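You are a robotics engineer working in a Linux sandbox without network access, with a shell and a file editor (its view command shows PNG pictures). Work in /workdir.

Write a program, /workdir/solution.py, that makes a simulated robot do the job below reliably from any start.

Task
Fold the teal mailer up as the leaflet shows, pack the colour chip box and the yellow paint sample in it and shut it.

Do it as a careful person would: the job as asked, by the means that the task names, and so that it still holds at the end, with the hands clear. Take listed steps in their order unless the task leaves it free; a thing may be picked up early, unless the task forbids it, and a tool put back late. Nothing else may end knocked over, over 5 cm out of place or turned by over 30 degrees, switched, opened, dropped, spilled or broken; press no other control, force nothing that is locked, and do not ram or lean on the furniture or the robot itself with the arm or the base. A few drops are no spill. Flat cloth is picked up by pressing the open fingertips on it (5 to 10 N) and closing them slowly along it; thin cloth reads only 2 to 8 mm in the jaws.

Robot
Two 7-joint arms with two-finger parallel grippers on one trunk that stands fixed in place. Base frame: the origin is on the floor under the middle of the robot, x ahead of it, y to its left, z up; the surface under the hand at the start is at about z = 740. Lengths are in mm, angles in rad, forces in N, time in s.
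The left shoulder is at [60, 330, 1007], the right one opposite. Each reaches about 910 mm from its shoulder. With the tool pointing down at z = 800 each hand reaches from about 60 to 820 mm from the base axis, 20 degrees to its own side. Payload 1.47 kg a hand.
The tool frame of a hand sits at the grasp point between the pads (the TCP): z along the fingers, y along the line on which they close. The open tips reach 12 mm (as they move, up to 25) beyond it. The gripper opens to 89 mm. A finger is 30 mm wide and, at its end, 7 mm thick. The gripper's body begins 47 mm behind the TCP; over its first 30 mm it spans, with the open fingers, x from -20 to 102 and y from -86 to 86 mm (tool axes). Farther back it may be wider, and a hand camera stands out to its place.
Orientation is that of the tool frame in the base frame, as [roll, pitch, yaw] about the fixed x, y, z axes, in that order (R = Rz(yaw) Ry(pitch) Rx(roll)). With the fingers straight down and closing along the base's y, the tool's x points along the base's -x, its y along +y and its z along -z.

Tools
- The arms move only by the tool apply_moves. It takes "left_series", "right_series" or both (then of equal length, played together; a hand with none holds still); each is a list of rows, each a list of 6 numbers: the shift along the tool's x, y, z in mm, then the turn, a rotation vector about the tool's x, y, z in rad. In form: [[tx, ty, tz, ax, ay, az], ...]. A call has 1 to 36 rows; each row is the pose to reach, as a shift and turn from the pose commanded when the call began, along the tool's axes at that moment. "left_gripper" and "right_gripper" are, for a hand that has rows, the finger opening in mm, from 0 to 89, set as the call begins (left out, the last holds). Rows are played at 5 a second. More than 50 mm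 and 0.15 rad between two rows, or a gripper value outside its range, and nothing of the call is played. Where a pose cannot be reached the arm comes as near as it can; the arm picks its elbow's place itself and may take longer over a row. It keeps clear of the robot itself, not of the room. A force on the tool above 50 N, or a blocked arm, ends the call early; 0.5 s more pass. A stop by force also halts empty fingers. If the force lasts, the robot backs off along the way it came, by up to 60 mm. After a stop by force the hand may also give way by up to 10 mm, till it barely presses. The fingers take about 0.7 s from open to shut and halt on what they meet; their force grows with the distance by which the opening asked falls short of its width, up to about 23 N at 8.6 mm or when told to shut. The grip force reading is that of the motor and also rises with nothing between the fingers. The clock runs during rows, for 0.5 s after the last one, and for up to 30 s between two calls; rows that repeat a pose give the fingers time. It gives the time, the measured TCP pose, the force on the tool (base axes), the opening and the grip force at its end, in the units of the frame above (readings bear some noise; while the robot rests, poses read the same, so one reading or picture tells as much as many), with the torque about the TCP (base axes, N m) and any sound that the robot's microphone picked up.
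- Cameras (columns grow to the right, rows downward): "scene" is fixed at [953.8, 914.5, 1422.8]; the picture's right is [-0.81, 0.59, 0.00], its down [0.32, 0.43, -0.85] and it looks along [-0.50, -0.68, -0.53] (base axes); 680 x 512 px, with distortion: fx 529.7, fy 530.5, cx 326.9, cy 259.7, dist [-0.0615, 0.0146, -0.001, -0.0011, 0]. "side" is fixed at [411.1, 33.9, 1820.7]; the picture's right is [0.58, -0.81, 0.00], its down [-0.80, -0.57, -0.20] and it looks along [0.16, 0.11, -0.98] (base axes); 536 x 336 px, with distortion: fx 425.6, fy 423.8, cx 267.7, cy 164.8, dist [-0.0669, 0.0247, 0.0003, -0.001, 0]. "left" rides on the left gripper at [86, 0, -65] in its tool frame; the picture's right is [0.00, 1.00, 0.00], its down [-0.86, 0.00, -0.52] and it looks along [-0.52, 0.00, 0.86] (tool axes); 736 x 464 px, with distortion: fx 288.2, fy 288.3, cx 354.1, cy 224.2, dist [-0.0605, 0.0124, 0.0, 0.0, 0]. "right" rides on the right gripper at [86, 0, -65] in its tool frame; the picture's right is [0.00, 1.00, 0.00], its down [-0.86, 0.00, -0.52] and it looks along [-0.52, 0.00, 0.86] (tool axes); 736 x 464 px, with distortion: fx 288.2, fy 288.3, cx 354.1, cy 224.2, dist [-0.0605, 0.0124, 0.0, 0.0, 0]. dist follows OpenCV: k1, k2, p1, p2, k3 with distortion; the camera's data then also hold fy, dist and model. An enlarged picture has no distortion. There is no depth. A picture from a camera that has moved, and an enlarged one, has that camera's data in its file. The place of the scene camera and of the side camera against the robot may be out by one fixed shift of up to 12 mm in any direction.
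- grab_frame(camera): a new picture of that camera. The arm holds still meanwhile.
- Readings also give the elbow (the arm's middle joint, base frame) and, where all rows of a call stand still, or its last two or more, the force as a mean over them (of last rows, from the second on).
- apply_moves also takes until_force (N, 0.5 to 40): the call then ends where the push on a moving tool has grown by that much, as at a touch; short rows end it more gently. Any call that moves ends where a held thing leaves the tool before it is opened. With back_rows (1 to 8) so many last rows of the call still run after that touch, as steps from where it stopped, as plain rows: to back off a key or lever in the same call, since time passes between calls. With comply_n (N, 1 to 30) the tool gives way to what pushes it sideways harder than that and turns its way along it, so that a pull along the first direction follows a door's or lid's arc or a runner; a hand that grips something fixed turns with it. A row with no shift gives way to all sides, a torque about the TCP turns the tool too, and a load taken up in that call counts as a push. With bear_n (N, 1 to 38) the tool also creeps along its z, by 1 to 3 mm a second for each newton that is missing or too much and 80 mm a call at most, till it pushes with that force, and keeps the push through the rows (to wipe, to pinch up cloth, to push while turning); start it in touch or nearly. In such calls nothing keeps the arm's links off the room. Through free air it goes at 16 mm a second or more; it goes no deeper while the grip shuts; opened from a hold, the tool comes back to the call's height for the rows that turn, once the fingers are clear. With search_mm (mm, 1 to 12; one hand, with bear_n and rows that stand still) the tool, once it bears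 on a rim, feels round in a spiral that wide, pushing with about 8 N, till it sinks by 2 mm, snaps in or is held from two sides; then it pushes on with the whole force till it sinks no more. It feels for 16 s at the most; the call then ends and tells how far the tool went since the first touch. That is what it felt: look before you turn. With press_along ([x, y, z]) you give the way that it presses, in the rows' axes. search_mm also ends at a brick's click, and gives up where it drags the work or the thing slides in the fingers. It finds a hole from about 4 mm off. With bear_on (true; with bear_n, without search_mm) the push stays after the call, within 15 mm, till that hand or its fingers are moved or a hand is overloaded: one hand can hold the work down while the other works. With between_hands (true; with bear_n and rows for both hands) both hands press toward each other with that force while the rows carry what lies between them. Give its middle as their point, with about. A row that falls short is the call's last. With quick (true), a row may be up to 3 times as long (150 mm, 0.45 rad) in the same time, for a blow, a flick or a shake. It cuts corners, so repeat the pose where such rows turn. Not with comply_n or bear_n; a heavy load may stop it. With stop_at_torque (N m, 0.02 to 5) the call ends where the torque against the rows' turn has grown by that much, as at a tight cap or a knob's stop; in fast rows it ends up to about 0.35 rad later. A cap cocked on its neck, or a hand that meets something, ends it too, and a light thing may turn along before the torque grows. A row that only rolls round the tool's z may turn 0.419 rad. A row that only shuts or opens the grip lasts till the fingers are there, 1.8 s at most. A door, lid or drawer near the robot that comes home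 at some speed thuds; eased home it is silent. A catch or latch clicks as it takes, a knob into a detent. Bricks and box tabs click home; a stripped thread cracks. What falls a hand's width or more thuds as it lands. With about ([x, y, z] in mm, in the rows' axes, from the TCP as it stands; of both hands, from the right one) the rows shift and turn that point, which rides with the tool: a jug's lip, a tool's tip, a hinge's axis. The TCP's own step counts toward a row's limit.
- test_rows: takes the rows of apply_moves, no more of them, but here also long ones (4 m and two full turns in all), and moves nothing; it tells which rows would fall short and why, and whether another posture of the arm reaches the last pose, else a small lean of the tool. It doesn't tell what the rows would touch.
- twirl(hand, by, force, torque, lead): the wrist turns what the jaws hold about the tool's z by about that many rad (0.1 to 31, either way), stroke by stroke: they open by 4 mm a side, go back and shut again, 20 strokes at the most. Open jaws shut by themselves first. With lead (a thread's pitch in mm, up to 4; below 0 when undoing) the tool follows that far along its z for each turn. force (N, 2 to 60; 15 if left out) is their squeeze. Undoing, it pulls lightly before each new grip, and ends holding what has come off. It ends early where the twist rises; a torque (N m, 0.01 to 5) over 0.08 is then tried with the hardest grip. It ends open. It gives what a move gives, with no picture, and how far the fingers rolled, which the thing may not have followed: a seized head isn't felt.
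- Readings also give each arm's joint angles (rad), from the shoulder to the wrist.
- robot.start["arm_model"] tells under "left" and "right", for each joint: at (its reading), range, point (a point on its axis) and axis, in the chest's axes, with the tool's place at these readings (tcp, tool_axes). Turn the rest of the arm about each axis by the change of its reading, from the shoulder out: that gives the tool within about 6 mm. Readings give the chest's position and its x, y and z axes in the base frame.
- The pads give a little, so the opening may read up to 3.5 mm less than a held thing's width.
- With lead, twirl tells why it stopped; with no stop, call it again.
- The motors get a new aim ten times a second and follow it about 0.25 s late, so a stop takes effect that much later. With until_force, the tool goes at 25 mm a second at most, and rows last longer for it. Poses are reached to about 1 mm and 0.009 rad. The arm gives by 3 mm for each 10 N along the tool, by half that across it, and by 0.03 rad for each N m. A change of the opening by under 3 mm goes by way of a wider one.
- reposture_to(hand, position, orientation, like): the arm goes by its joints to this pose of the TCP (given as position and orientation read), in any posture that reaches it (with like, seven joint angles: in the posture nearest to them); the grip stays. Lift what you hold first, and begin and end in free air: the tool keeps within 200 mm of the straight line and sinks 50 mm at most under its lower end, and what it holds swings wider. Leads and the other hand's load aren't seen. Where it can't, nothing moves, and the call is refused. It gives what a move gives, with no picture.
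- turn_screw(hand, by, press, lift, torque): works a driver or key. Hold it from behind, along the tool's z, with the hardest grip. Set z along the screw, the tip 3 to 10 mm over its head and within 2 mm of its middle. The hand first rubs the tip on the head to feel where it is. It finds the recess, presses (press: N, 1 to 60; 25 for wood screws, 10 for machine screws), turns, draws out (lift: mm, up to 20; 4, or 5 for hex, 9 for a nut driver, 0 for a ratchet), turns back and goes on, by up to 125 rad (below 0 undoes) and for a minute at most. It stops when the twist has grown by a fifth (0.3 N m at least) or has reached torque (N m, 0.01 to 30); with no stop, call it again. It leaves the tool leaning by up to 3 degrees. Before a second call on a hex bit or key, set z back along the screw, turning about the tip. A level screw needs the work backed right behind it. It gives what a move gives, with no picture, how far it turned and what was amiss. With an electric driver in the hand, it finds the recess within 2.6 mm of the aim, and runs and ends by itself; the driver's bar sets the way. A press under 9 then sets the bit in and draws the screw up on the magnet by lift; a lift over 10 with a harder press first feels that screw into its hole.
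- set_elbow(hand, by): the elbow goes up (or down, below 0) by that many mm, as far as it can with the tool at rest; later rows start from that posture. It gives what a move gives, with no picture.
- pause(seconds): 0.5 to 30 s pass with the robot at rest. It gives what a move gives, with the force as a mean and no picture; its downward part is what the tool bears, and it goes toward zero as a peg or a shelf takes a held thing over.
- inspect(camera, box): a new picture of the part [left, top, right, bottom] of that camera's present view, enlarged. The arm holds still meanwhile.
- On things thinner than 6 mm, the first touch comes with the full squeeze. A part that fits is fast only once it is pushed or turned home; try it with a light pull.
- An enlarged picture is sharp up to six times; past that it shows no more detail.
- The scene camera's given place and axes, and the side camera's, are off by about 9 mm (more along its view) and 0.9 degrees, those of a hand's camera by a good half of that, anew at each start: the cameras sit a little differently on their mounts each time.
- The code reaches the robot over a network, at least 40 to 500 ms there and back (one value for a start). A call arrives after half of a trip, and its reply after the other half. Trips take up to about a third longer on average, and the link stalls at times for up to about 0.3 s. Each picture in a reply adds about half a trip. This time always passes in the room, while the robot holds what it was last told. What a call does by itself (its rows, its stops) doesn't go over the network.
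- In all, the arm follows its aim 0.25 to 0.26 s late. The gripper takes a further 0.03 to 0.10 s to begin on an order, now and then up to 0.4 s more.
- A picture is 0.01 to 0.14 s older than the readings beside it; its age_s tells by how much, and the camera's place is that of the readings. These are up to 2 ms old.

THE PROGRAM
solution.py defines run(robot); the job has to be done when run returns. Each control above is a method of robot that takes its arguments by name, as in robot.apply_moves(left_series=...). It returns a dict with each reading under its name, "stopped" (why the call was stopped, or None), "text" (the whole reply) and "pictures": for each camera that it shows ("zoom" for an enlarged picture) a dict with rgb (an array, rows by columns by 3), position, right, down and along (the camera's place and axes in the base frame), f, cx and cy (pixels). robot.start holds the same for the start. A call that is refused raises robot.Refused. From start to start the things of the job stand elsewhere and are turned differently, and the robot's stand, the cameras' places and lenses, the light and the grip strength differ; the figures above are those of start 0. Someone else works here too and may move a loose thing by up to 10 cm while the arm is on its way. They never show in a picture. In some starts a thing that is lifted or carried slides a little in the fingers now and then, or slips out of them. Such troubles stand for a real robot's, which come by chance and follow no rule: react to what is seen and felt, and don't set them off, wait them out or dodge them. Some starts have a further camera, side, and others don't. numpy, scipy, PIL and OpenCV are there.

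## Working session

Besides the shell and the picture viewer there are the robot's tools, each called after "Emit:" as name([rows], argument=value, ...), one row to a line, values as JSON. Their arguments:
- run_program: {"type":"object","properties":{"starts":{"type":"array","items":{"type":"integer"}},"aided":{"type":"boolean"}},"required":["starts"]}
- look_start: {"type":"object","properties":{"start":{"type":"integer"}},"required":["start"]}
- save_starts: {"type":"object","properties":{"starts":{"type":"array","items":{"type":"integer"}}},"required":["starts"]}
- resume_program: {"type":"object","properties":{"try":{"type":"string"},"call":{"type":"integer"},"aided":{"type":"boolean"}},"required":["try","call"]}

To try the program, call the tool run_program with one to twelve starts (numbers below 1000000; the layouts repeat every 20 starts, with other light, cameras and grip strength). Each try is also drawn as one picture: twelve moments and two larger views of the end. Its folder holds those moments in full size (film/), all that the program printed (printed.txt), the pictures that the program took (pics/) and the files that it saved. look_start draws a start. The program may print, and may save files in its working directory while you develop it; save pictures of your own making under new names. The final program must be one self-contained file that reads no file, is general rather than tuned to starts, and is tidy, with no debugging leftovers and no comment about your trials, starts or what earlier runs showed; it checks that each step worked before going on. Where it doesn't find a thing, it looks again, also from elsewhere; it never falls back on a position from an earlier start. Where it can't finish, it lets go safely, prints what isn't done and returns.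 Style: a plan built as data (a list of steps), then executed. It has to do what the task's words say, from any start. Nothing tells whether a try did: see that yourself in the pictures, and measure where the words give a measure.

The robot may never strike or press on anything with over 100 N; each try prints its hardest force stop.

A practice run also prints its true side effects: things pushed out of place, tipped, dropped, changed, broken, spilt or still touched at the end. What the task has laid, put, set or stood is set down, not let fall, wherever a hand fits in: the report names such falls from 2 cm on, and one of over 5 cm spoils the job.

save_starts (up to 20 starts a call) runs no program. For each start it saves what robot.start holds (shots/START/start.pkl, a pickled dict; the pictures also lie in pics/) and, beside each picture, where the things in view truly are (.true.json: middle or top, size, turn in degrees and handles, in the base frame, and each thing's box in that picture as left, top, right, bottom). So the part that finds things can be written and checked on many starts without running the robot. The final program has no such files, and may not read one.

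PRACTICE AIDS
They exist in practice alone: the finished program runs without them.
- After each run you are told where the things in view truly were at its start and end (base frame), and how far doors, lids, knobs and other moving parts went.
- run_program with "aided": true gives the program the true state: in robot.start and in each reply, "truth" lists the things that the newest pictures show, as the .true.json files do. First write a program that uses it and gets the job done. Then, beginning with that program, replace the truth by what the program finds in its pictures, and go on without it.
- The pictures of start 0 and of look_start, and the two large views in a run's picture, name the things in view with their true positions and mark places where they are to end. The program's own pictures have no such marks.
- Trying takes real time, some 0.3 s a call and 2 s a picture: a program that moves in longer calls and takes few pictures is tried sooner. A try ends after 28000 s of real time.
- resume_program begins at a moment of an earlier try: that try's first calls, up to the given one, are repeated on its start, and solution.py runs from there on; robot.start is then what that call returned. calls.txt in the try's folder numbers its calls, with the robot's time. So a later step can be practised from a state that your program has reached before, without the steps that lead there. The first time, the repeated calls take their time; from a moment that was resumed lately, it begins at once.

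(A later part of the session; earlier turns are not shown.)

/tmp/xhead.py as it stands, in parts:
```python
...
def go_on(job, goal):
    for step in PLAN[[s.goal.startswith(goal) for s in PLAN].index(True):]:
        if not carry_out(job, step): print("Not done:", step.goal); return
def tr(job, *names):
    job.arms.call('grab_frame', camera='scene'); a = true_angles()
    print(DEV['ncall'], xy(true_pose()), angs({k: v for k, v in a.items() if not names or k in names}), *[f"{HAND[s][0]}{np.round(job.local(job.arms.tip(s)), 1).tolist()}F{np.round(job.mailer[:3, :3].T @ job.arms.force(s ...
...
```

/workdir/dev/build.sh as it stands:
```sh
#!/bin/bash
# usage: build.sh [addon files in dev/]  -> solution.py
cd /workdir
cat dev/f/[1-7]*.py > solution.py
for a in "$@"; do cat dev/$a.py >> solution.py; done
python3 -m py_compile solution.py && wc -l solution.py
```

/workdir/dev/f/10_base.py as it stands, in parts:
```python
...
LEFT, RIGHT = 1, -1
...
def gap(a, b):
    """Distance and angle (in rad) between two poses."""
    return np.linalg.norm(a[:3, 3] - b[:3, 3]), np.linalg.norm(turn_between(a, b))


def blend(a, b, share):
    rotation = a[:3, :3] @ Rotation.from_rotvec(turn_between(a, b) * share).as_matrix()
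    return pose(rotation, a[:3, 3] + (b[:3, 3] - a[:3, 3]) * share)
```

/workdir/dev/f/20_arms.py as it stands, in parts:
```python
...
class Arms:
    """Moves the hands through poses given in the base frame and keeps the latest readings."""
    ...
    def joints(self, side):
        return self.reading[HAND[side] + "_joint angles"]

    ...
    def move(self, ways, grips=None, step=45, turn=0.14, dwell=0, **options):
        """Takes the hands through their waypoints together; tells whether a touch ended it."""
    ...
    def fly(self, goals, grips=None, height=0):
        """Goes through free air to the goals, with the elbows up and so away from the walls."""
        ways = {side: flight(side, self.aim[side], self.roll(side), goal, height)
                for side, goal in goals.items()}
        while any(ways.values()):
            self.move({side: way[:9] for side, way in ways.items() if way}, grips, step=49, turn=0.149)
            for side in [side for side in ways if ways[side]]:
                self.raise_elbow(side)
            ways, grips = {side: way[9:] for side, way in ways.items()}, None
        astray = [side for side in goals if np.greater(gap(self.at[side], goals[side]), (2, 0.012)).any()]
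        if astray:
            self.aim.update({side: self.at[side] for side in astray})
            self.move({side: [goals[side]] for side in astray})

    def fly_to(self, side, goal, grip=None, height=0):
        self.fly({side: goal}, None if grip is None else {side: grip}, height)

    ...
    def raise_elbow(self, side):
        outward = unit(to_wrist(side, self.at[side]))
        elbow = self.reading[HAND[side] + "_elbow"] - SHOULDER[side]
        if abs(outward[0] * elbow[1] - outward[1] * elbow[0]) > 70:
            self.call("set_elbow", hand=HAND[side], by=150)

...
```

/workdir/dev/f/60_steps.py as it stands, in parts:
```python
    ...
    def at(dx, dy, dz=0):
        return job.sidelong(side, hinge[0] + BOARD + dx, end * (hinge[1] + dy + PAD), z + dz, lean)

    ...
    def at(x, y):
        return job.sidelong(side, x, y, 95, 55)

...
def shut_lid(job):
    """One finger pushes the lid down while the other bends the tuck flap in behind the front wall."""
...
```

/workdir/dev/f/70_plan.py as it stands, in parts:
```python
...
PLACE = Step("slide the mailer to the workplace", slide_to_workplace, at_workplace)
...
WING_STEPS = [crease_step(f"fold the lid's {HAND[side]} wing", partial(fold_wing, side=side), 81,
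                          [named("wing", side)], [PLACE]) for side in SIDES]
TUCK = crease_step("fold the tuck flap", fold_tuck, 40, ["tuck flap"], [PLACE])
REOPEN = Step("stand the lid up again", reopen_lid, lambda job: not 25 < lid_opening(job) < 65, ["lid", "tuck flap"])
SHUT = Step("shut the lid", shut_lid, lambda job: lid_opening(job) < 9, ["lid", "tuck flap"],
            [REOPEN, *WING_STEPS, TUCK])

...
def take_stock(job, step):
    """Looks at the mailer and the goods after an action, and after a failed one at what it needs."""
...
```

Emit:
resume_program(try="056_start7", call=394, aided=true)

```text
start 7: the program ran to its end; ended at 726 s after 42 calls; force stops 0; side effects: none; picture: runs/057_start7/film.png
truly, at the start (base frame, mm): teal mailer middle [592.0, 101.0, 741.0], turned -172.0 degrees; colour chip box middle [547.0, -385.0, 748.0], turned 72.0 degrees; teal mailer inside top [593.0, 97.0, 743.0], turned -172.0 degrees; yellow paint sample middle [476.0, 315.0, 750.0], turned 146.0 degrees; teal mailer right lid wing middle [523.0, -71.0, 741.0], turned to 0.0 degrees (shut 90.0, open 0.0); teal mailer front wall middle [580.0, 181.0, 741.0], turned to 0.0 degrees (shut 90.0, open 0.0); teal mailer left front ear middle [682.0, 195.0, 741.0], turned to -0.0 degrees (shut 90.0, open 0.0); teal mailer right back ear middle [502.0, 8.0, 741.0], turned to 0.0 degrees (shut 90.0, open 0.0); teal mailer right front ear middle [479.0, 165.0, 741.0], turned to -0.0 degrees (shut 90.0, open 0.0); teal mailer tuck flap middle [626.0, -132.0, 741.0], turned to -0.0 degrees (shut 90.0, open 0.0); teal mailer lid middle [615.0, -57.0, 741.0], turned to -0.0 degrees (shut 90.0, open 0.0); teal mailer right inner wall middle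 [416.0, 75.0, 741.0], turned to -0.0 degrees (shut 90.0, open 0.0); teal mailer right wall top middle [448.0, 80.0, 741.0], turned to -0.0 degrees (shut 90.0, open 0.0); teal mailer left outer wall middle [704.0, 118.0, 741.0], turned to -0.0 degrees (shut 90.0, open 0.0); teal mailer back wall middle [604.0, 21.0, 741.0], turned to -0.0 degrees (shut 90.0, open 0.0); teal mailer right outer wall middle [480.0, 85.0, 741.0], turned to -0.0 degrees (shut 90.0, open 0.0)
truly, at the end (base frame, mm): teal mailer middle [528.0, 40.0, 741.0], turned 88.0 degrees; yellow paint sample middle [531.0, 248.0, 750.0], turned 156.0 degrees; teal mailer right wall top middle [531.0, 121.0, 801.0], turned to 89.2 degrees (shut 90.0, open 0.0); teal mailer left wall top middle [526.0, -40.0, 800.0], turned to 90.5 degrees (shut 90.0, open 0.0); teal mailer left front ear middle [557.0, -41.0, 771.0], turned to 89.4 degrees (shut 90.0, open 0.0); teal mailer right front ear middle [562.0, 120.0, 771.0], turned to 89.4 degrees (shut 90.0, open 0.0); teal mailer left outer wall middle [526.0, -43.0, 771.0], turned to 89.5 degrees (shut 90.0, open 0.0); teal mailer right outer wall middle [531.0, 124.0, 771.0], turned to 89.5 degrees (shut 90.0, open 0.0); teal mailer left lid wing middle [525.0, -32.0, 777.0], turned to 89.0 degrees (shut 90.0, open 0.0); teal mailer left inner wall middle [526.0, -36.0, 772.0], turned to 88.8 degrees (shut 90.0, open 0.0); teal mailer right inner wall middle [531.0, 117.0, 772.0], turned to 90.1 degrees (shut 90.0, open 0.0); teal mailer right lid wing middle [529.0, 112.0, 777.0], turned to 90.4 degrees (shut 90.0, open 0.0); teal mailer lid middle [528.0, 40.0, 798.0], turned to 91.3 degrees (shut 90.0, open 0.0); teal mailer front wall middle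 [582.0, 39.0, 771.0], turned to 86.1 degrees (shut 90.0, open 0.0); teal mailer tuck flap middle [577.0, 39.0, 770.0], turned to 88.1 degrees (shut 90.0, open 0.0); teal mailer back wall middle [478.0, 42.0, 771.0], turned to 91.3 degrees (shut 90.0, open 0.0)
truly, parts that move: teal mailer right lid wing turns from 90 (shut) to 0 (open) degrees: 0 at the start, 0 to 172 on the way, 90.4 at the end; teal mailer front wall turns from 90 (shut) to 0 (open) degrees: 0 at the start, 0 to 144.2 on the way, 86.1 at the end; teal mailer left front ear turns from 90 (shut) to 0 (open) degrees: -0 at the start, -16.3 to 164.8 on the way, 89.4 at the end; teal mailer right back ear turns from 90 (shut) to 0 (open) degrees: 0 at the start, -46.8 to 161.1 on the way, 89.5 at the end; teal mailer right front ear turns from 90 (shut) to 0 (open) degrees: -0 at the start, -16.3 to 164.1 on the way, 89.4 at the end; teal mailer tuck flap turns from 90 (shut) to 0 (open) degrees: -0 at the start, -0 to 112.5 on the way, 88.1 at the end; teal mailer lid turns from 90 (shut) to 0 (open) degrees: -0 at the start, -37.7 to 91.4 on the way, 91.3 at the end; teal mailer right inner wall turns from 90 (shut) to 0 (open) degrees: -0 at the start, -0 to 108.2 on the way, 90.1 at the end
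16 (527.0,42.0,87.1) FW=88 BW=91 lid=52 tuck=91 l[0.6, -22.6, 97.6]F[-0.4, -2.0, 1.1]w48.1 r[4.3, 69.6, 37.4]F[-0.2, 0.9, 0.5]w0.3
18 (526.0,42.0,87.8) FW=88 BW=91 lid=54 tuck=112 l[0.5, -11.8, 87.8]F[-1.6, -3.4, 2.5]w48.4 r[4.1, 69.7, 37.4]F[-0.7, 3.7, 0.5]w0.3
20 (528.0,42.0,88.2) FW=88 BW=91 lid=66 tuck=106 l[1.1, -21.4, 73.7]F[-0.2, 0.3, 2.1]w49.0 r[4.1, 68.8, 37.4]F[0.1, 0.3, 0.3]w0.3
22 (527.0,41.0,88.9) FW=87 BW=91 lid=71 tuck=101 l[0.8, -22.1, 71.5]F[0.2, -1.6, 4.0]w48.0 r[4.4, 69.3, 37.6]F[-0.0, 0.8, 0.0]w0.3
24 (527.0,41.0,88.2) FW=86 BW=91 lid=77 tuck=98 l[-0.2, -23.2, 68.3]F[0.2, -1.5, 3.4]w47.6 r[4.3, 69.0, 37.7]F[-0.4, 0.7, 0.2]w0.3
26 (527.0,41.0,88.2) FW=86 BW=91 lid=83 tuck=95 l[-0.0, -24.3, 65.9]F[-1.3, -1.0, 2.6]w47.6 r[4.5, 68.9, 37.7]F[-0.2, 1.0, 0.8]w0.3
28 (528.0,41.0,88.2) FW=86 BW=91 lid=91 tuck=88 l[0.7, -23.7, 62.8]F[-0.2, -1.3, 2.6]w47.6 r[4.4, 68.8, 37.6]F[0.0, 0.0, 0.5]w0.3
30 (528.0,40.0,88.2) FW=86 BW=91 lid=91 tuck=88 l[-0.4, -22.2, 63.6]F[0.8, 3.3, 8.6]w48.2 r[4.4, 69.0, 37.7]F[-0.1, 1.0, 0.0]w0.3
```

```bash
cd /workdir && grep elbow runs/057_start7/log.txt | cut -c1-200; grep -oE "E-[0-9]+" runs/057_start7/log.txt | sort | tail -1; dev/x.sh runs/056_start7/state_394.pkl log <<'EOF'
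real = on_tuck
globals()['on_tuck'] = lambda o, t, a: real(o, min(t, 88), a)
shut_lid(job)
globals()['on_tuck'] = real
take_stock(job, SHUT)
tr(job)
real_go = Arms.go
def go(self, side, *way, **k):
    r = real_go(self, side, *way, **k)
    if side == LEFT and k.get('step', 99) <= 20: tr(job, 'lid', 'tuck flap', 'front wall', 'back wall', 'left wing')
    return r
Arms.go = go
go_on(job, 'shut')
EOF
```

```text
   elbow left [ 238.  468. 1200.] [ 191.  347. 1274.]  [ 0.3 -0.3  0.3] time_s: 716.0 left_position: [558.4, 125.2, 892.6] left_orientation: [2.917, 0.237, 0.826]
   elbow left [ 218.  435. 1237.] [ 218.  385. 1248.]  [ 0.2 -0.2 -0.1] time_s: 719.8 left_position: [565.5, 224.5, 904.0] left_orientation: [2.459, 0.246, -0.016
E-318
1717 solution.py
```

Emit:
resume_program(try="056_start7", call=394, aided=true)

```text
start 7: the program ran to its end; ended at 819 s after 101 calls; force stops 0; side effects: none; picture: runs/058_start7/film.png
truly, at the start (base frame, mm): teal mailer middle [592.0, 101.0, 741.0], turned -172.0 degrees; colour chip box middle [547.0, -385.0, 748.0], turned 72.0 degrees; teal mailer inside top [593.0, 97.0, 743.0], turned -172.0 degrees; yellow paint sample middle [476.0, 315.0, 750.0], turned 146.0 degrees; teal mailer right lid wing middle [523.0, -71.0, 741.0], turned to 0.0 degrees (shut 90.0, open 0.0); teal mailer front wall middle [580.0, 181.0, 741.0], turned to 0.0 degrees (shut 90.0, open 0.0); teal mailer left front ear middle [682.0, 195.0, 741.0], turned to -0.0 degrees (shut 90.0, open 0.0); teal mailer right back ear middle [502.0, 8.0, 741.0], turned to 0.0 degrees (shut 90.0, open 0.0); teal mailer right front ear middle [479.0, 165.0, 741.0], turned to -0.0 degrees (shut 90.0, open 0.0); teal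 mailer tuck flap middle [626.0, -132.0, 741.0], turned to -0.0 degrees (shut 90.0, open 0.0); teal mailer lid middle [615.0, -57.0, 741.0], turned to -0.0 degrees (shut 90.0, open 0.0); teal mailer right inner wall middle [416.0, 75.0, 741.0], turned to -0.0 degrees (shut 90.0, open 0.0); teal mailer right wall top middle [448.0, 80.0, 741.0], turned to -0.0 degrees (shut 90.0, open 0.0); teal mailer left outer wall middle [704.0, 118.0, 741.0], turned to -0.0 degrees (shut 90.0, open 0.0); teal mailer back wall middle [604.0, 21.0, 741.0], turned to -0.0 degrees (shut 90.0, open 0.0); teal mailer right outer wall middle [480.0, 85.0, 741.0], turned to -0.0 degrees (shut 90.0, open 0.0)
truly, at the end (base frame, mm): teal mailer middle [506.0, 33.0, 741.0], turned 97.0 degrees; yellow paint sample middle [531.0, 248.0, 750.0], turned 156.0 degrees; teal mailer left wall top middle [515.0, -47.0, 800.0], turned to 93.9 degrees (shut 90.0, open 0.0); teal mailer left front ear middle [547.0, -43.0, 772.0], turned to 89.4 degrees (shut 90.0, open 0.0); teal mailer right wall top middle [497.0, 112.0, 801.0], turned to 89.1 degrees (shut 90.0, open 0.0); teal mailer left outer wall middle [516.0, -50.0, 771.0], turned to 89.5 degrees (shut 90.0, open 0.0); teal mailer left lid wing middle [513.0, -39.0, 777.0], turned to 89.0 degrees (shut 90.0, open 0.0); teal mailer left inner wall middle [515.0, -43.0, 771.0], turned to 85.4 degrees (shut 90.0, open 0.0); teal mailer right front ear middle [528.0, 116.0, 772.0], turned to 89.4 degrees (shut 90.0, open 0.0); teal mailer right outer wall middle [496.0, 116.0, 771.0], turned to 89.5 degrees (shut 90.0, open 0.0); teal mailer right inner wall middle [497.0, 109.0, 772.0], turned to 90.2 degrees (shut 90.0, open 0.0); teal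 mailer right lid wing middle [497.0, 104.0, 777.0], turned to 90.4 degrees (shut 90.0, open 0.0); teal mailer lid middle [506.0, 33.0, 798.0], turned to 91.3 degrees (shut 90.0, open 0.0); teal mailer front wall middle [560.0, 39.0, 771.0], turned to 84.7 degrees (shut 90.0, open 0.0); teal mailer tuck flap middle [555.0, 38.0, 770.0], turned to 88.1 degrees (shut 90.0, open 0.0); teal mailer back wall middle [456.0, 27.0, 771.0], turned to 91.3 degrees (shut 90.0, open 0.0)
truly, parts that move: teal mailer right lid wing turns from 90 (shut) to 0 (open) degrees: 0 at the start, 0 to 90.5 on the way, 90.4 at the end; teal mailer front wall turns from 90 (shut) to 0 (open) degrees: 0 at the start, 0 to 89.2 on the way, 84.7 at the end; teal mailer left front ear turns from 90 (shut) to 0 (open) degrees: -0 at the start, -0 to 89.4 on the way, 89.4 at the end; teal mailer right back ear turns from 90 (shut) to 0 (open) degrees: 0 at the start, 0 to 89.5 on the way, 89.5 at the end; teal mailer right front ear turns from 90 (shut) to 0 (open) degrees: -0 at the start, -0 to 89.4 on the way, 89.4 at the end; teal mailer tuck flap turns from 90 (shut) to 0 (open) degrees: -0 at the start, -0 to 114.4 on the way, 88.1 at the end; teal mailer lid turns from 90 (shut) to 0 (open) degrees: -0 at the start, -26.7 to 91.4 on the way, 91.3 at the end; teal mailer right inner wall turns from 90 (shut) to 0 (open) degrees: -0 at the start, -0 to 90.2 on the way, 90.2 at the end
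40 (521.0,44.0,89.4) Lwing=90 Lh2=89 Rwing=88 Rh2=90 Lh1=90 Lh3=90 Rh1=90 Rh3=89 Lbe=90 Rbe=90 tuck=44 lid=53 FW=89 BW=91 l[187.1, -38.5, 149.7]F[-0.5, -0.5, -0.6]w0.1 r[-192.3, -44.5, 149.4]F[-0.5, 0.3, -0.1]w0.3
48 (512.0,38.0,94.0) Lwing=90 tuck=40 lid=-27 FW=86 BW=90 l[50.7, 97.9, 163.4]F[-0.1, -0.2, -0.2]w0.1 r[-56.8, -56.2, 66.3]F[1.6, 1.1, 6.2]w0.3
50 (508.0,35.0,96.9) Lwing=90 tuck=50 lid=6 FW=86 BW=90 l[122.5, 8.4, 156.9]F[0.6, -0.1, 0.1]w0.1 r[-57.2, -56.2, 66.3]F[0.7, -0.3, 6.2]w0.3
70 (509.0,34.0,96.9) Lwing=90 tuck=74 lid=37 FW=85 BW=90 l[0.5, -20.0, 125.1]F[-0.0, -0.2, 1.5]w48.4 r[-56.5, -56.1, 66.2]F[-0.1, 0.1, 6.1]w0.3
75 (505.0,34.0,96.5) Lwing=90 tuck=95 lid=50 FW=85 BW=90 l[0.7, -20.3, 99.6]F[-0.5, -2.4, 1.1]w49.2 r[5.5, 68.3, 37.7]F[0.3, 1.0, -0.9]w0.3
77 (504.0,34.0,96.5) Lwing=90 tuck=114 lid=52 FW=85 BW=90 l[0.2, -9.8, 89.8]F[-0.1, -2.5, 2.4]w49.2 r[5.3, 68.8, 37.6]F[-0.2, 1.8, 0.4]w0.3
79 (505.0,34.0,96.5) Lwing=90 tuck=113 lid=61 FW=85 BW=91 l[0.6, -17.8, 77.2]F[-0.2, -1.4, 2.4]w48.4 r[5.5, 67.8, 37.7]F[0.2, 0.7, 0.1]w0.3
81 (504.0,34.0,96.5) Lwing=90 tuck=108 lid=65 FW=85 BW=91 l[-0.1, -18.6, 75.9]F[-0.6, -2.7, 5.3]w48.5 r[5.7, 68.7, 37.2]F[0.0, 1.8, 0.5]w0.3
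83 (504.0,33.0,96.5) Lwing=90 tuck=100 lid=72 FW=85 BW=91 l[-0.2, -21.8, 72.4]F[0.5, -3.6, 5.1]w49.0 r[5.5, 68.5, 37.4]F[0.8, 2.1, 0.1]w0.3
85 (503.0,33.0,96.5) Lwing=90 tuck=98 lid=77 FW=85 BW=91 l[-0.2, -22.6, 70.5]F[0.2, -2.0, 6.5]w49.0 r[5.5, 68.5, 37.4]F[0.7, 2.1, 0.1]w0.3
88 (504.0,33.0,96.9) Lwing=90 tuck=90 lid=89 FW=85 BW=91 l[0.0, -22.8, 64.4]F[1.6, -0.4, 3.4]w47.3 r[5.6, 67.7, 38.0]F[0.1, -0.1, 0.1]w0.3
90 (506.0,33.0,96.9) Lwing=90 tuck=88 lid=91 FW=85 BW=91 l[-1.3, -21.0, 63.1]F[1.0, 3.4, 7.6]w48.3 r[5.7, 68.0, 37.9]F[-0.2, 0.0, 0.7]w0.3
```

```bash
cd /workdir && awk '$2==1' runs/058_start7/drift.txt | awk '{printf "%s: d(%s %s %s) r(%s %s %s) F(%s %s %s) mv(%.0f %.0f %.0f)\n",$1,$4,$5,$6,$7,$8,$9,$10,$11,$12,$13,$14,$15}' | head -48; grep elbow runs/058_start7/log.txt | cut -c1-90
```

```text
5: d(0.6 -0.4 -0.1) r(-0.5 0.5 -0.7) F(-0.8 -0.2 0.2) mv(-41 -80 97)
6: d(-1.7 0.2 1.9) r(-1.0 -0.3 3.6) F(-0.1 0.5 -0.4) mv(-49 -89 2)
7: d(-1.9 0.4 0.9) r(-2.0 -1.0 1.5) F(0.4 -0.1 -0.2) mv(-21 -40 -16)
8: d(0.3 0.3 0.2) r(-2.0 -1.0 1.5) F(0.5 0.3 0.2) mv(2 -0 -1)
9: d(2.0 -1.0 -0.1) r(-1.9 5.1 -5.5) F(-1.1 -1.1 1.9) mv(90 -3 -77)
10: d(3.0 -0.7 -0.9) r(2.1 3.1 -1.5) F(-0.9 0.6 2.6) mv(-12 1 -9)
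11: d(1.6 -1.1 -0.8) r(3.9 -2.2 -7.5) F(-0.6 -0.3 1.6) mv(16 -1 -14)
15: d(1.6 -1.1 -0.7) r(1.9 -5.7 -3.5) F(1.2 1.1 1.6) mv(8 -0 -24)
16: d(1.2 -1.5 -1.0) r(6.9 -2.7 -3.5) F(1.3 0.8 2.0) mv(2 -0 -3)
17: d(2.3 0.3 -1.4) r(2.0 -2.0 -0.5) F(1.6 0.4 1.5) mv(12 2 -19)
18: d(6.6 0.4 3.7) r(-3.1 -5.6 1.6) F(8.1 0.2 7.1) mv(-10 0 -3)
19: d(5.1 -0.3 1.8) r(-2.0 1.6 1.5) F(5.0 0.8 4.6) mv(-2 -1 -4)
21: d(1.0 0.8 0.1) r(-1.0 -2.3 1.5) F(5.9 -1.2 2.1) mv(-6 1 -4)
22: d(-1.0 -1.1 1.4) r(3.1 3.1 1.5) F(0.6 -0.7 4.7) mv(-5 -2 -1)
23: d(-2.6 -2.1 2.4) r(0.1 3.8 -4.5) F(-2.7 0.3 7.5) mv(-5 -1 -3)
25: d(0.4 2.0 -1.5) r(2.1 3.8 -0.5) F(0.1 0.5 -0.6) mv(3 4 56)
27: d(-0.4 2.2 -1.0) r(-0.7 -0.5 4.3) F(0.1 -1.0 0.2) mv(7 89 11)
29: d(-2.5 -0.7 -1.5) r(4.8 2.0 5.9) F(-0.5 -1.2 0.3) mv(6 98 10)
30: d(-2.0 1.4 -1.9) r(1.4 4.1 2.1) F(-0.4 0.1 -0.2) mv(2 24 2)
31: d(0.9 -0.4 -0.3) r(-0.3 0.3 2.3) F(0.5 -0.5 -0.6) mv(3 -2 2)
45: d(1.1 0.1 -1.7) r(-4.8 -3.4 1.9) F(-0.1 0.1 0.4) mv(2 -56 -65)
46: d(0.9 -0.6 1.0) r(6.0 -1.0 2.0) F(-0.3 -0.2 0.6) mv(-0 -1 3)
47: d(-0.2 0.7 0.8) r(4.5 -3.0 7.7) F(0.2 -0.1 -0.2) mv(-145 -71 67)
49: d(0.8 -2.5 2.1) r(0.3 2.1 0.4) F(0.1 0.6 0.1) mv(91 70 -7)
52: d(0.2 -0.9 1.6) r(4.2 -2.5 2.5) F(0.0 -0.4 0.0) mv(52 56 6)
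53: d(0.3 -1.0 1.7) r(4.2 -2.5 2.5) F(-0.1 -0.1 0.0) mv(0 -0 0)
54: d(0.5 0.1 -0.3) r(-4.2 1.0 -6.0) F(0.8 0.7 0.6) mv(0 1 -2)
63: d(-1.2 2.0 0.7) r(-8.7 3.0 -5.6) F(-0.6 -0.3 1.1) mv(-41 -78 94)
64: d(-1.8 1.4 1.1) r(-6.6 -2.0 -5.5) F(0.4 0.0 0.2) mv(-45 -90 0)
65: d(-0.3 0.2 2.0) r(-4.2 1.5 -7.8) F(-0.3 -0.3 0.1) mv(-23 -51 -4)
67: d(0.7 0.5 0.8) r(-5.3 2.4 -5.9) F(0.0 0.5 0.7) mv(63 8 -87)
68: d(-0.8 1.0 0.5) r(-1.1 1.0 -4.8) F(-0.8 0.3 0.5) mv(-14 -1 -9)
69: d(-1.4 0.6 1.6) r(-9.0 -0.2 -4.8) F(0.2 0.0 1.5) mv(17 2 -13)
74: d(-0.9 0.7 1.0) r(-4.0 -0.4 -9.8) F(2.4 -0.2 1.1) mv(7 1 -26)
76: d(0.6 0.4 1.8) r(-6.6 -3.8 -2.8) F(2.5 0.2 2.4) mv(-12 -2 -10)
78: d(-1.4 0.5 1.5) r(-2.3 2.7 -2.8) F(1.4 -0.0 2.4) mv(14 2 -14)
80: d(0.3 0.0 4.6) r(-5.8 6.7 -7.9) F(2.8 -0.3 5.3) mv(-1 -1 -1)
82: d(1.2 0.2 3.5) r(-9.6 4.4 -2.9) F(3.5 0.9 5.1) mv(0 0 -3)
84: d(0.7 0.0 4.2) r(-7.6 4.8 -4.9) F(2.0 0.4 6.5) mv(-2 -0 -2)
87: d(0.5 0.1 0.5) r(-0.6 5.1 -0.8) F(0.2 1.6 3.4) mv(-3 -0 -6)
89: d(-0.4 -1.4 3.1) r(-0.8 6.8 -0.8) F(-3.5 0.6 7.6) mv(-4 -2 -2)
91: d(0.1 -0.2 -0.0) r(-0.5 3.8 1.2) F(-0.4 0.4 0.0) mv(0 1 57)
93: d(-0.1 0.5 -1.0) r(-0.6 -3.5 1.8) F(-1.0 0.0 -0.4) mv(16 81 8)
95: d(1.0 -0.5 -1.0) r(-4.0 -3.5 1.7) F(-0.7 -0.4 0.5) mv(19 90 10)
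96: d(-1.9 -0.2 -0.7) r(-1.2 0.5 0.5) F(-0.2 -0.8 -0.2) mv(5 40 5)
97: d(1.2 0.1 -1.2) r(-0.9 2.5 2.5) F(0.8 0.1 0.0) mv(3 0 -0)
   elbow left [ 237.  470. 1205.] [ 178.  317. 1279.]  [ 0.6 -1.6  0.5] time_s: 716.3 left
   elbow left [ -15.  224. 1277.] [  38.  289. 1300.]  [-0.2  0.  -0.3] time_s: 774.9 left
   elbow left [ 209.  418. 1250.] [ 170.  311. 1284.]  [ 0.3 -0.5  0.1] time_s: 811.2 left
```

```bash
cd /workdir && python3 - <<'EOF'
p='dev/f/20_arms.py'
s=open(p).read()
def rep(old,new):
    global s
    assert s.count(old)==1,(s.count(old),old)
    s=s.replace(old,new)
rep('''                self.raise_elbow(side)
            ways, grips = {side: way[9:] for side, way in ways.items()}, None
        astray = [side for side in goals if np.greater(gap(self.at[side], goals[side]), (2, 0.012)).any()]
        if astray:
            self.aim.update({side: self.at[side] for side in astray})
            self.move({side: [goals[side]] for side in astray})
''','''                self.raise_elbow(side)
                self.correct_aim(side)
            ways, grips = {side: way[9:] for side, way in ways.items()}, None

    def correct_aim(self, side):
        """Rows are relative, so errors add up; a small one may be mere play in the joints."""
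        small = np.less(gap(self.aim[side], self.at[side]), (4, 0.02)).all()
        self.aim[side] = blend(self.aim[side], self.at[side], 0.35 if small else 1)
''')
open(p,'w').write(s)
p='dev/f/70_plan.py'
s=open(p).read()
rep("[REOPEN, *WING_STEPS, TUCK])","[REOPEN, PLACE, *WING_STEPS, TUCK])")
open(p,'w').write(s)
EOF
python3 dev/mock.py - 4 2>&1 | tail; dev/build.sh log
```

```text
4 589s 288 calls way [] push 0 scoop [611.0, 1.0, 28.0] parked [[745.0, 291.0], [533.0, -356.0]] []
1688 solution.py
```

Emit:
run_program(starts=[104,105,106,109,112,114,115,116,117,118,119], aided=true)

```text
start 104: the program ran to its end; ended at 705 s after 373 calls; force stops 0; side effects: none; picture: runs/059_start104/film.png
truly, at the start (base frame, mm): teal mailer middle [613.0, 34.0, 741.0], turned 152.0 degrees; colour chip box middle [533.0, -356.0, 748.0], turned -159.0 degrees; teal mailer inside top [611.0, 30.0, 743.0], turned 152.0 degrees; yellow paint sample middle [745.0, 291.0, 750.0], turned -110.0 degrees; teal mailer tuck flap middle [502.0, -174.0, 741.0], turned to -0.0 degrees (shut 90.0, open 0.0); teal mailer right lid wing middle [455.0, -64.0, 741.0], turned to 0.0 degrees (shut 90.0, open 0.0); teal mailer lid middle [537.0, -108.0, 741.0], turned to -0.0 degrees (shut 90.0, open 0.0); teal mailer right back ear middle [485.0, 12.0, 741.0], turned to 0.0 degrees (shut 90.0, open 0.0); teal mailer back wall middle [575.0, -38.0, 741.0], turned to -0.0 degrees (shut 90.0, open 0.0); teal mailer left lid wing middle [620.0, -152.0, 741.0], turned to 0.0 degrees (shut 90.0, open 0.0); teal mailer left back ear middle [666.0, -85.0, 741.0], turned to 0.0 degrees (shut 90.0, open 0.0); teal mailer right outer wall middle [513.0, 87.0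, 741.0], turned to -0.0 degrees (shut 90.0, open 0.0); teal mailer right wall top middle [484.0, 103.0, 741.0], turned to -0.0 degrees (shut 90.0, open 0.0); teal mailer right inner wall middle [456.0, 118.0, 741.0], turned to -0.0 degrees (shut 90.0, open 0.0); teal mailer left outer wall middle [713.0, -19.0, 741.0], turned to -0.0 degrees (shut 90.0, open 0.0)
truly, at the end (base frame, mm): teal mailer middle [532.0, 38.0, 741.0], turned 89.0 degrees; teal mailer left wall top middle [531.0, -43.0, 801.0], turned to 89.4 degrees (shut 90.0, open 0.0); teal mailer right wall top middle [534.0, 118.0, 801.0], turned to 89.2 degrees (shut 90.0, open 0.0); teal mailer left front ear middle [562.0, -43.0, 771.0], turned to 89.4 degrees (shut 90.0, open 0.0); teal mailer left outer wall middle [531.0, -46.0, 771.0], turned to 89.5 degrees (shut 90.0, open 0.0); teal mailer right outer wall middle [534.0, 121.0, 771.0], turned to 89.5 degrees (shut 90.0, open 0.0); teal mailer right front ear middle [566.0, 117.0, 771.0], turned to 89.4 degrees (shut 90.0, open 0.0); teal mailer left lid wing middle [530.0, -35.0, 777.0], turned to 89.0 degrees (shut 90.0, open 0.0); teal mailer left inner wall middle [531.0, -39.0, 772.0], turned to 89.9 degrees (shut 90.0, open 0.0); teal mailer right inner wall middle [534.0, 114.0, 772.0], turned to 90.1 degrees (shut 90.0, open 0.0); teal mailer right lid wing middle [533.0, 109.0, 777.0], turned to 91.1 degrees (shut 90.0, open 0.0); teal mailer lid middle [532.0, 38.0, 798.0], turned to 91.3 degrees (shut 90.0, open 0.0); teal mailer front wall middle [586.0, 36.0, 771.0], turned to 85.1 degrees (shut 90.0, open 0.0); teal mailer tuck flap middle [581.0, 37.0, 770.0], turned to 88.1 degrees (shut 90.0, open 0.0); teal mailer back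 wall middle [482.0, 39.0, 771.0], turned to 91.3 degrees (shut 90.0, open 0.0); mailer leaflet middle [940.0, 34.0, 873.0], turned -97.0 degrees
truly, parts that move: teal mailer tuck flap turns from 90 (shut) to 0 (open) degrees: -0 at the start, -0.2 to 116.5 on the way, 88.1 at the end; teal mailer right lid wing turns from 90 (shut) to 0 (open) degrees: 0 at the start, 0 to 169.2 on the way, 91.1 at the end; teal mailer lid turns from 90 (shut) to 0 (open) degrees: -0 at the start, -32.3 to 91.4 on the way, 91.3 at the end; teal mailer right back ear turns from 90 (shut) to 0 (open) degrees: 0 at the start, -38.1 to 159.4 on the way, 89.5 at the end; teal mailer back wall turns from 90 (shut) to 0 (open) degrees: -0 at the start, -0 to 152 on the way, 91.3 at the end; teal mailer left lid wing turns from 90 (shut) to 0 (open) degrees: 0 at the start, 0 to 168.2 on the way, 89 at the end; teal mailer left back ear turns from 90 (shut) to 0 (open) degrees: 0 at the start, -38.1 to 162 on the way, 89.5 at the end; teal mailer right outer wall turns from 90 (shut) to 0 (open) degrees: -0 at the start, -0 to 90.4 on the way, 89.5 at the end
The mailer is folded, packed and shut.

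start 105: the program ran to its end; ended at 799 s after 449 calls; force stops 0; side effects: none; picture: runs/059_start105/film.png
truly, at the start (base frame, mm): teal mailer middle [506.0, -40.0, 741.0], turned -51.0 degrees; colour chip box middle [577.0, -394.0, 748.0], turned 68.0 degrees; teal mailer inside top [509.0, -37.0, 743.0], turned -51.0 degrees; yellow paint sample middle [510.0, 267.0, 750.0], turned 108.0 degrees; teal mailer left inner wall middle [394.0, 99.0, 741.0], turned to -0.0 degrees (shut 90.0, open 0.0); teal mailer right front ear middle [508.0, -169.0, 741.0], turned to -0.0 degrees (shut 90.0, open 0.0); teal mailer left wall top middle [414.0, 74.0, 741.0], turned to -0.0 degrees (shut 90.0, open 0.0); teal mailer front wall middle [443.0, -90.0, 741.0], turned to 0.0 degrees (shut 90.0, open 0.0); teal mailer left outer wall middle [435.0, 48.0, 741.0], turned to -0.0 degrees (shut 90.0, open 0.0); teal mailer left front ear middle [380.0, -10.0, 741.0], turned to -0.0 degrees (shut 90.0, open 0.0); teal mailer left back ear middle [504.0, 90.0, 741.0], turned to 0.0 degrees (shut 90.0, open 0.0); teal mailer right outer wall middle [577.0, -128.0, 741.0], turned to -0.0 degrees (shut 90.0, open 0.0); teal mailer right wall top middle [597.0, -153.0, 741.0], turned to -0.0 degrees (shut 90.0, open 0.0); teal mailer right inner wall middle [617.0, -178.0, 741.0], turned to -0.0 degrees (shut 90.0, open 0.0); teal mailer left lid wing middle [572.0, 134.0, 741.0], turned to 0.0 degrees (shut 90.0, open 0.0); teal mailer back wall middle [569.0, 11.0, 741.0], turned to -0.0 degrees (shut 90.0, open 0.0)
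truly, at the end (base frame, mm): teal mailer middle [558.0, 114.0, 741.0], turned 55.0 degrees; colour chip box middle [535.0, 107.0, 751.0], turned -35.0 degrees; yellow paint sample middle [576.0, 161.0, 753.0], turned 157.0 degrees; teal mailer right lid wing middle [602.0, 172.0, 812.0], turned to 89.5 degrees (shut 90.0, open 0.0); teal mailer right wall top middle [605.0, 180.0, 801.0], turned to 88.9 degrees (shut 90.0, open 0.0); teal mailer lid middle [550.0, 120.0, 829.0], turned to 54.5 degrees (shut 90.0, open 0.0); teal mailer right outer wall middle [606.0, 183.0, 771.0], turned to 89.5 degrees (shut 90.0, open 0.0); teal mailer right inner wall middle [602.0, 177.0, 772.0], turned to 90.4 degrees (shut 90.0, open 0.0); teal mailer back wall middle [516.0, 144.0, 771.0], turned to 90.6 degrees (shut 90.0, open 0.0); teal mailer tuck flap middle [603.0, 82.0, 850.0], turned to 51.8 degrees (shut 90.0, open 0.0); teal mailer front wall middle [600.0, 85.0, 771.0], turned to 91.1 degrees (shut 90.0, open 0.0); teal mailer left lid wing middle [518.0, 54.0, 812.0], turned to 88.1 degrees (shut 90.0, open 0.0); teal mailer left wall top middle [512.0, 49.0, 801.0], turned to 89.1 degrees (shut 90.0, open 0.0); teal mailer left outer wall middle [510.0, 46.0, 771.0], turned to 89.5 degrees (shut 90.0, open 0.0); mailer leaflet middle [881.0, -46.0, 873.0], turned -76.0 degrees
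truly, parts that move: teal mailer left inner wall turns from 90 (shut) to 0 (open) degrees: -0 at the start, -0 to 108.2 on the way, 90 at the end; teal mailer right front ear turns from 90 (shut) to 0 (open) degrees: -0 at the start, -16 to 162.9 on the way, 89.4 at the end; teal mailer left wall top turns from 90 (shut) to 0 (open) degrees: -0 at the start, -0.9 to 97.5 on the way, 89.1 at the end; teal mailer front wall turns from 90 (shut) to 0 (open) degrees: 0 at the start, 0 to 144.1 on the way, 91.1 at the end; teal mailer left outer wall turns from 90 (shut) to 0 (open) degrees: -0 at the start, -0.2 to 90.4 on the way, 89.5 at the end; teal mailer left front ear turns from 90 (shut) to 0 (open) degrees: -0 at the start, -16 to 164.5 on the way, 89.4 at the end; teal mailer left back ear turns from 90 (shut) to 0 (open) degrees: 0 at the start, -37.2 to 158.6 on the way, 89.4 at the end; teal mailer right outer wall turns from 90 (shut) to 0 (open) degrees: -0 at the start, -0 to 90.4 on the way, 89.5 at the end
Trying to stand the lid up again: out of reach.
Trying to stand the lid up again: out of reach.
Trying to stand the lid up again: out of reach.
Trying to stand the lid up again: out of reach.
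Not done: shut the lid.

start 106: the program ran to its end; ended at 647 s after 381 calls; force stops 0; side effects: none; picture: runs/059_start106/film.png
truly, at the start (base frame, mm): teal mailer middle [549.0, -79.0, 741.0], turned -57.0 degrees; colour chip box middle [704.0, -349.0, 748.0], turned -97.0 degrees; teal mailer inside top [552.0, -77.0, 743.0], turned -57.0 degrees; yellow paint sample middle [648.0, 311.0, 750.0], turned -179.0 degrees; teal mailer left inner wall middle [451.0, 70.0, 741.0], turned to -0.0 degrees (shut 90.0, open 0.0); teal mailer left wall top middle [469.0, 43.0, 741.0], turned to -0.0 degrees (shut 90.0, open 0.0); teal mailer left back ear middle [559.0, 51.0, 741.0], turned to 0.0 degrees (shut 90.0, open 0.0); teal mailer left lid wing middle [632.0, 88.0, 741.0], turned to 0.0 degrees (shut 90.0, open 0.0); teal mailer left outer wall middle [487.0, 16.0, 741.0], turned to -0.0 degrees (shut 90.0, open 0.0); teal mailer left front ear middle [426.0, -37.0, 741.0], turned to -0.0 degrees (shut 90.0, open 0.0); teal mailer back wall middle [617.0, -34.0, 741.0], turned to -0.0 degrees (shut 90.0, open 0.0); teal mailer lid middle [683.0, 9.0, 741.0], turned to -0.0 degrees (shut 90.0, open 0.0); teal mailer tuck flap middle [746.0, 51.0, 741.0], turned to -0.0 degrees (shut 90.0, open 0.0); teal mailer front wall middle [481.0, -123.0, 741.0], turned to 0.0 degrees (shut 90.0, open 0.0); teal mailer right lid wing middle [734.0, -69.0, 741.0], turned to 0.0 degrees (shut 90.0, open 0.0); teal mailer right back ear middle [672.0, -121.0, 741.0], turned to 0.0 degrees (shut 90.0, open 0.0)
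truly, at the end (base frame, mm): teal mailer middle [526.0, 35.0, 741.0], turned 90.0 degrees; teal mailer left wall top middle [525.0, -45.0, 800.0], turned to 90.9 degrees (shut 90.0, open 0.0); teal mailer right wall top middle [527.0, 115.0, 801.0], turned to 89.5 degrees (shut 90.0, open 0.0); teal mailer left front ear middle [556.0, -45.0, 771.0], turned to 89.4 degrees (shut 90.0, open 0.0); teal mailer left outer wall middle [525.0, -49.0, 771.0], turned to 89.5 degrees (shut 90.0, open 0.0); teal mailer left lid wing middle [524.0, -37.0, 777.0], turned to 89.0 degrees (shut 90.0, open 0.0); teal mailer right front ear middle [557.0, 115.0, 771.0], turned to 89.4 degrees (shut 90.0, open 0.0); teal mailer left inner wall middle [525.0, -41.0, 772.0], turned to 88.4 degrees (shut 90.0, open 0.0); teal mailer right outer wall middle [527.0, 119.0, 771.0], turned to 89.5 degrees (shut 90.0, open 0.0); teal mailer right lid wing middle [526.0, 107.0, 777.0], turned to 89.0 degrees (shut 90.0, open 0.0); teal mailer right inner wall middle [527.0, 111.0, 772.0], turned to 89.8 degrees (shut 90.0, open 0.0); teal mailer lid middle [526.0, 35.0, 798.0], turned to 91.3 degrees (shut 90.0, open 0.0); teal mailer front wall middle [579.0, 35.0, 771.0], turned to 87.1 degrees (shut 90.0, open 0.0); teal mailer tuck flap middle [575.0, 35.0, 770.0], turned to 88.2 degrees (shut 90.0, open 0.0); teal mailer back wall middle [475.0, 35.0, 771.0], turned to 91.3 degrees (shut 90.0, open 0.0); mailer leaflet middle [997.0, -63.0, 873.0], turned -95.0 degrees
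truly, parts that move: teal mailer left inner wall turns from 90 (shut) to 0 (open) degrees: -0 at the start, -0 to 109.1 on the way, 88.4 at the end; teal mailer left wall top turns from 90 (shut) to 0 (open) degrees: -0 at the start, -0.9 to 95.6 on the way, 90.9 at the end; teal mailer left back ear turns from 90 (shut) to 0 (open) degrees: 0 at the start, -36 to 160.6 on the way, 89.5 at the end; teal mailer left lid wing turns from 90 (shut) to 0 (open) degrees: 0 at the start, 0 to 171.4 on the way, 89 at the end; teal mailer left outer wall turns from 90 (shut) to 0 (open) degrees: -0 at the start, -0.2 to 90.4 on the way, 89.5 at the end; teal mailer left front ear turns from 90 (shut) to 0 (open) degrees: -0 at the start, -15.9 to 163 on the way, 89.4 at the end; teal mailer back wall turns from 90 (shut) to 0 (open) degrees: -0 at the start, -0 to 151.4 on the way, 91.3 at the end; teal mailer lid turns from 90 (shut) to 0 (open) degrees: -0 at the start, -31.9 to 91.4 on the way, 91.3 at the end
The mailer is folded, packed and shut.

start 109: the program ran to its end; ended at 770 s after 394 calls; force stops 0; side effects: none; picture: runs/059_start109/film.png
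truly, at the start (base frame, mm): teal mailer middle [504.0, 56.0, 741.0], turned -100.0 degrees; colour chip box middle [534.0, -185.0, 748.0], turned -107.0 degrees; teal mailer inside top [508.0, 55.0, 743.0], turned -100.0 degrees; yellow paint sample middle [611.0, 310.0, 750.0], turned 91.0 degrees; teal mailer right inner wall middle [472.0, -119.0, 741.0], turned to -0.0 degrees (shut 90.0, open 0.0); teal mailer right wall top middle [478.0, -87.0, 741.0], turned to -0.0 degrees (shut 90.0, open 0.0); teal mailer right outer wall middle [484.0, -55.0, 741.0], turned to -0.0 degrees (shut 90.0, open 0.0); teal mailer right front ear middle [407.0, -30.0, 741.0], turned to -0.0 degrees (shut 90.0, open 0.0); teal mailer left front ear middle [444.0, 171.0, 741.0], turned to -0.0 degrees (shut 90.0, open 0.0); teal mailer right back ear middle [564.0, -59.0, 741.0], turned to 0.0 degrees (shut 90.0, open 0.0); teal mailer left outer wall middle [525.0, 167.0, 741.0], turned to -0.0 degrees (shut 90.0, open 0.0); teal mailer left wall top middle [531.0, 200.0, 741.0], turned to -0.0 degrees (shut 90.0, open 0.0); teal mailer left inner wall middle [536.0, 231.0, 741.0], turned to -0.0 degrees (shut 90.0, open 0.0); teal mailer front wall middle [425.0, 71.0, 741.0], turned to 0.0 degrees (shut 90.0, open 0.0); teal mailer right lid wing middle [645.0, -65.0, 741.0], turned to 0.0 degrees (shut 90.0, open 0.0); teal mailer left back ear middle [601.0, 143.0, 741.0], turned to 0.0 degrees (shut 90.0, open 0.0)
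truly, at the end (base frame, mm): teal mailer middle [527.0, 38.0, 741.0], turned 93.0 degrees; teal mailer left wall top middle [532.0, -42.0, 801.0], turned to 89.9 degrees (shut 90.0, open 0.0); teal mailer right wall top middle [523.0, 118.0, 800.0], turned to 91.1 degrees (shut 90.0, open 0.0); teal mailer left outer wall middle [532.0, -45.0, 771.0], turned to 89.5 degrees (shut 90.0, open 0.0); teal mailer left front ear middle [563.0, -40.0, 771.0], turned to 89.4 degrees (shut 90.0, open 0.0); teal mailer right front ear middle [554.0, 120.0, 771.0], turned to 89.4 degrees (shut 90.0, open 0.0); teal mailer left lid wing middle [531.0, -34.0, 777.0], turned to 89.0 degrees (shut 90.0, open 0.0); teal mailer left inner wall middle [532.0, -38.0, 772.0], turned to 89.4 degrees (shut 90.0, open 0.0); teal mailer right outer wall middle [523.0, 122.0, 771.0], turned to 89.5 degrees (shut 90.0, open 0.0); teal mailer right inner wall middle [523.0, 115.0, 772.0], turned to 88.2 degrees (shut 90.0, open 0.0); teal mailer right lid wing middle [522.0, 110.0, 777.0], turned to 90.7 degrees (shut 90.0, open 0.0); teal mailer lid middle [527.0, 38.0, 798.0], turned to 91.3 degrees (shut 90.0, open 0.0); teal mailer tuck flap middle [576.0, 41.0, 770.0], turned to 88.1 degrees (shut 90.0, open 0.0); teal mailer front wall middle [581.0, 41.0, 771.0], turned to 86.0 degrees (shut 90.0, open 0.0); teal mailer back wall middle [477.0, 35.0, 771.0], turned to 91.3 degrees (shut 90.0, open 0.0); mailer leaflet middle [912.0, 53.0, 873.0], turned -85.0 degrees
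truly, parts that move: teal mailer right inner wall turns from 90 (shut) to 0 (open) degrees: -0 at the start, -0 to 106.3 on the way, 88.2 at the end; teal mailer right wall top turns from 90 (shut) to 0 (open) degrees: -0 at the start, -0 to 97.9 on the way, 91.1 at the end; teal mailer right outer wall turns from 90 (shut) to 0 (open) degrees: -0 at the start, -0 to 90.5 on the way, 89.5 at the end; teal mailer right front ear turns from 90 (shut) to 0 (open) degrees: -0 at the start, -15.8 to 165.5 on the way, 89.4 at the end; teal mailer left front ear turns from 90 (shut) to 0 (open) degrees: -0 at the start, -15.8 to 165.1 on the way, 89.4 at the end; teal mailer right back ear turns from 90 (shut) to 0 (open) degrees: 0 at the start, -39.9 to 159.7 on the way, 89.5 at the end; teal mailer left outer wall turns from 90 (shut) to 0 (open) degrees: -0 at the start, -0 to 90.4 on the way, 89.5 at the end; teal mailer left wall top turns from 90 (shut) to 0 (open) degrees: -0 at the start, -0.9 to 98.1 on the way, 89.9 at the end
The mailer is folded, packed and shut.

start 112: the program ran to its end; ended at 802 s after 370 calls; force stops 0; side effects: none; picture: runs/059_start112/film.png
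truly, at the start (base frame, mm): teal mailer middle [616.0, -163.0, 741.0], turned 67.0 degrees; colour chip box middle [538.0, -492.0, 748.0], turned 30.0 degrees; teal mailer inside top [613.0, -162.0, 743.0], turned 67.0 degrees; yellow paint sample middle [567.0, 308.0, 750.0], turned 178.0 degrees; teal mailer right lid wing middle [505.0, -15.0, 741.0], turned to 0.0 degrees (shut 90.0, open 0.0); teal mailer left lid wing middle [432.0, -187.0, 741.0], turned to 0.0 degrees (shut 90.0, open 0.0); teal mailer right back ear middle [583.0, -38.0, 741.0], turned to 0.0 degrees (shut 90.0, open 0.0); teal mailer left back ear middle [503.0, -227.0, 741.0], turned to 0.0 degrees (shut 90.0, open 0.0); teal mailer tuck flap middle [399.0, -71.0, 741.0], turned to -0.0 degrees (shut 90.0, open 0.0); teal mailer lid middle [468.0, -101.0, 741.0], turned to -0.0 degrees (shut 90.0, open 0.0); teal mailer right inner wall middle [685.0, 0.0, 741.0], turned to -0.0 degrees (shut 90.0, open 0.0); teal mailer left wall top middle [559.0, -298.0, 741.0], turned to -0.0 degrees (shut 90.0, open 0.0); teal mailer left inner wall middle [547.0, -327.0, 741.0], turned to -0.0 degrees (shut 90.0, open 0.0); teal mailer right wall top middle [673.0, -29.0, 741.0], turned to -0.0 degrees (shut 90.0, open 0.0); teal mailer left outer wall middle [572.0, -267.0, 741.0], turned to -0.0 degrees (shut 90.0, open 0.0); teal mailer back wall middle [541.0, -132.0, 741.0], turned to -0.0 degrees (shut 90.0, open 0.0)
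truly, at the end (base frame, mm): teal mailer middle [525.0, 38.0, 741.0], turned 90.0 degrees; teal mailer left wall top middle [526.0, -42.0, 801.0], turned to 90.3 degrees (shut 90.0, open 0.0); teal mailer right wall top middle [524.0, 118.0, 801.0], turned to 88.6 degrees (shut 90.0, open 0.0); teal mailer left front ear middle [556.0, -42.0, 771.0], turned to 89.4 degrees (shut 90.0, open 0.0); teal mailer left outer wall middle [526.0, -46.0, 771.0], turned to 89.5 degrees (shut 90.0, open 0.0); teal mailer right front ear middle [555.0, 118.0, 771.0], turned to 89.4 degrees (shut 90.0, open 0.0); teal mailer right outer wall middle [524.0, 121.0, 771.0], turned to 89.5 degrees (shut 90.0, open 0.0); teal mailer left lid wing middle [525.0, -34.0, 777.0], turned to 89.0 degrees (shut 90.0, open 0.0); teal mailer left inner wall middle [526.0, -39.0, 772.0], turned to 89.0 degrees (shut 90.0, open 0.0); teal mailer right inner wall middle [524.0, 114.0, 772.0], turned to 90.7 degrees (shut 90.0, open 0.0); teal mailer right lid wing middle [523.0, 108.0, 777.0], turned to 94.1 degrees (shut 90.0, open 0.0); teal mailer lid middle [525.0, 38.0, 798.0], turned to 91.3 degrees (shut 90.0, open 0.0); teal mailer front wall middle [578.0, 38.0, 771.0], turned to 87.4 degrees (shut 90.0, open 0.0); teal mailer tuck flap middle [574.0, 38.0, 770.0], turned to 88.2 degrees (shut 90.0, open 0.0); teal mailer back wall middle [474.0, 37.0, 771.0], turned to 91.3 degrees (shut 90.0, open 0.0); mailer leaflet middle [914.0, -106.0, 873.0], turned -92.0 degrees
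truly, parts that move: teal mailer right lid wing turns from 90 (shut) to 0 (open) degrees: 0 at the start, 0 to 172 on the way, 94.1 at the end; teal mailer left lid wing turns from 90 (shut) to 0 (open) degrees: 0 at the start, 0 to 166.4 on the way, 89 at the end; teal mailer right back ear turns from 90 (shut) to 0 (open) degrees: 0 at the start, -42.8 to 159.9 on the way, 89.5 at the end; teal mailer left back ear turns from 90 (shut) to 0 (open) degrees: 0 at the start, -42.8 to 158.8 on the way, 89.5 at the end; teal mailer tuck flap turns from 90 (shut) to 0 (open) degrees: -0 at the start, -0.2 to 114.7 on the way, 88.2 at the end; teal mailer lid turns from 90 (shut) to 0 (open) degrees: -0 at the start, -32.7 to 91.4 on the way, 91.3 at the end; teal mailer right inner wall turns from 90 (shut) to 0 (open) degrees: -0 at the start, -0 to 109.6 on the way, 90.7 at the end; teal mailer left wall top turns from 90 (shut) to 0 (open) degrees: -0 at the start, -0.9 to 98.4 on the way, 90.3 at the end
The mailer is folded, packed and shut.

start 114: the program ran to its end; ended at 777 s after 417 calls; force stops 0; side effects: none; picture: runs/059_start114/film.png
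truly, at the start (base frame, mm): teal mailer middle [561.0, -97.0, 741.0], turned -140.0 degrees; colour chip box middle [597.0, -401.0, 748.0], turned -167.0 degrees; teal mailer inside top [564.0, -100.0, 743.0], turned -140.0 degrees; yellow paint sample middle [457.0, 197.0, 750.0], turned 14.0 degrees; teal mailer front wall middle [510.0, -35.0, 741.0], turned to 0.0 degrees (shut 90.0, open 0.0); teal mailer left front ear middle [589.0, 29.0, 741.0], turned to -0.0 degrees (shut 90.0, open 0.0); teal mailer right front ear middle [432.0, -101.0, 741.0], turned to -0.0 degrees (shut 90.0, open 0.0); teal mailer right inner wall middle [424.0, -210.0, 741.0], turned to -0.0 degrees (shut 90.0, open 0.0); teal mailer right wall top middle [449.0, -190.0, 741.0], turned to -0.0 degrees (shut 90.0, open 0.0); teal mailer right outer wall middle [474.0, -169.0, 741.0], turned to -0.0 degrees (shut 90.0, open 0.0); teal mailer left outer wall middle [648.0, -25.0, 741.0], turned to -0.0 degrees (shut 90.0, open 0.0); teal mailer left wall top middle [674.0, -4.0, 741.0], turned to -0.0 degrees (shut 90.0, open 0.0); teal mailer right back ear middle [533.0, -224.0, 741.0], turned to 0.0 degrees (shut 90.0, open 0.0); teal mailer left inner wall middle [698.0, 16.0, 741.0], turned to -0.0 degrees (shut 90.0, open 0.0); teal mailer right lid wing middle [591.0, -280.0, 741.0], turned to 0.0 degrees (shut 90.0, open 0.0); teal mailer back wall middle [613.0, -160.0, 741.0], turned to -0.0 degrees (shut 90.0, open 0.0)
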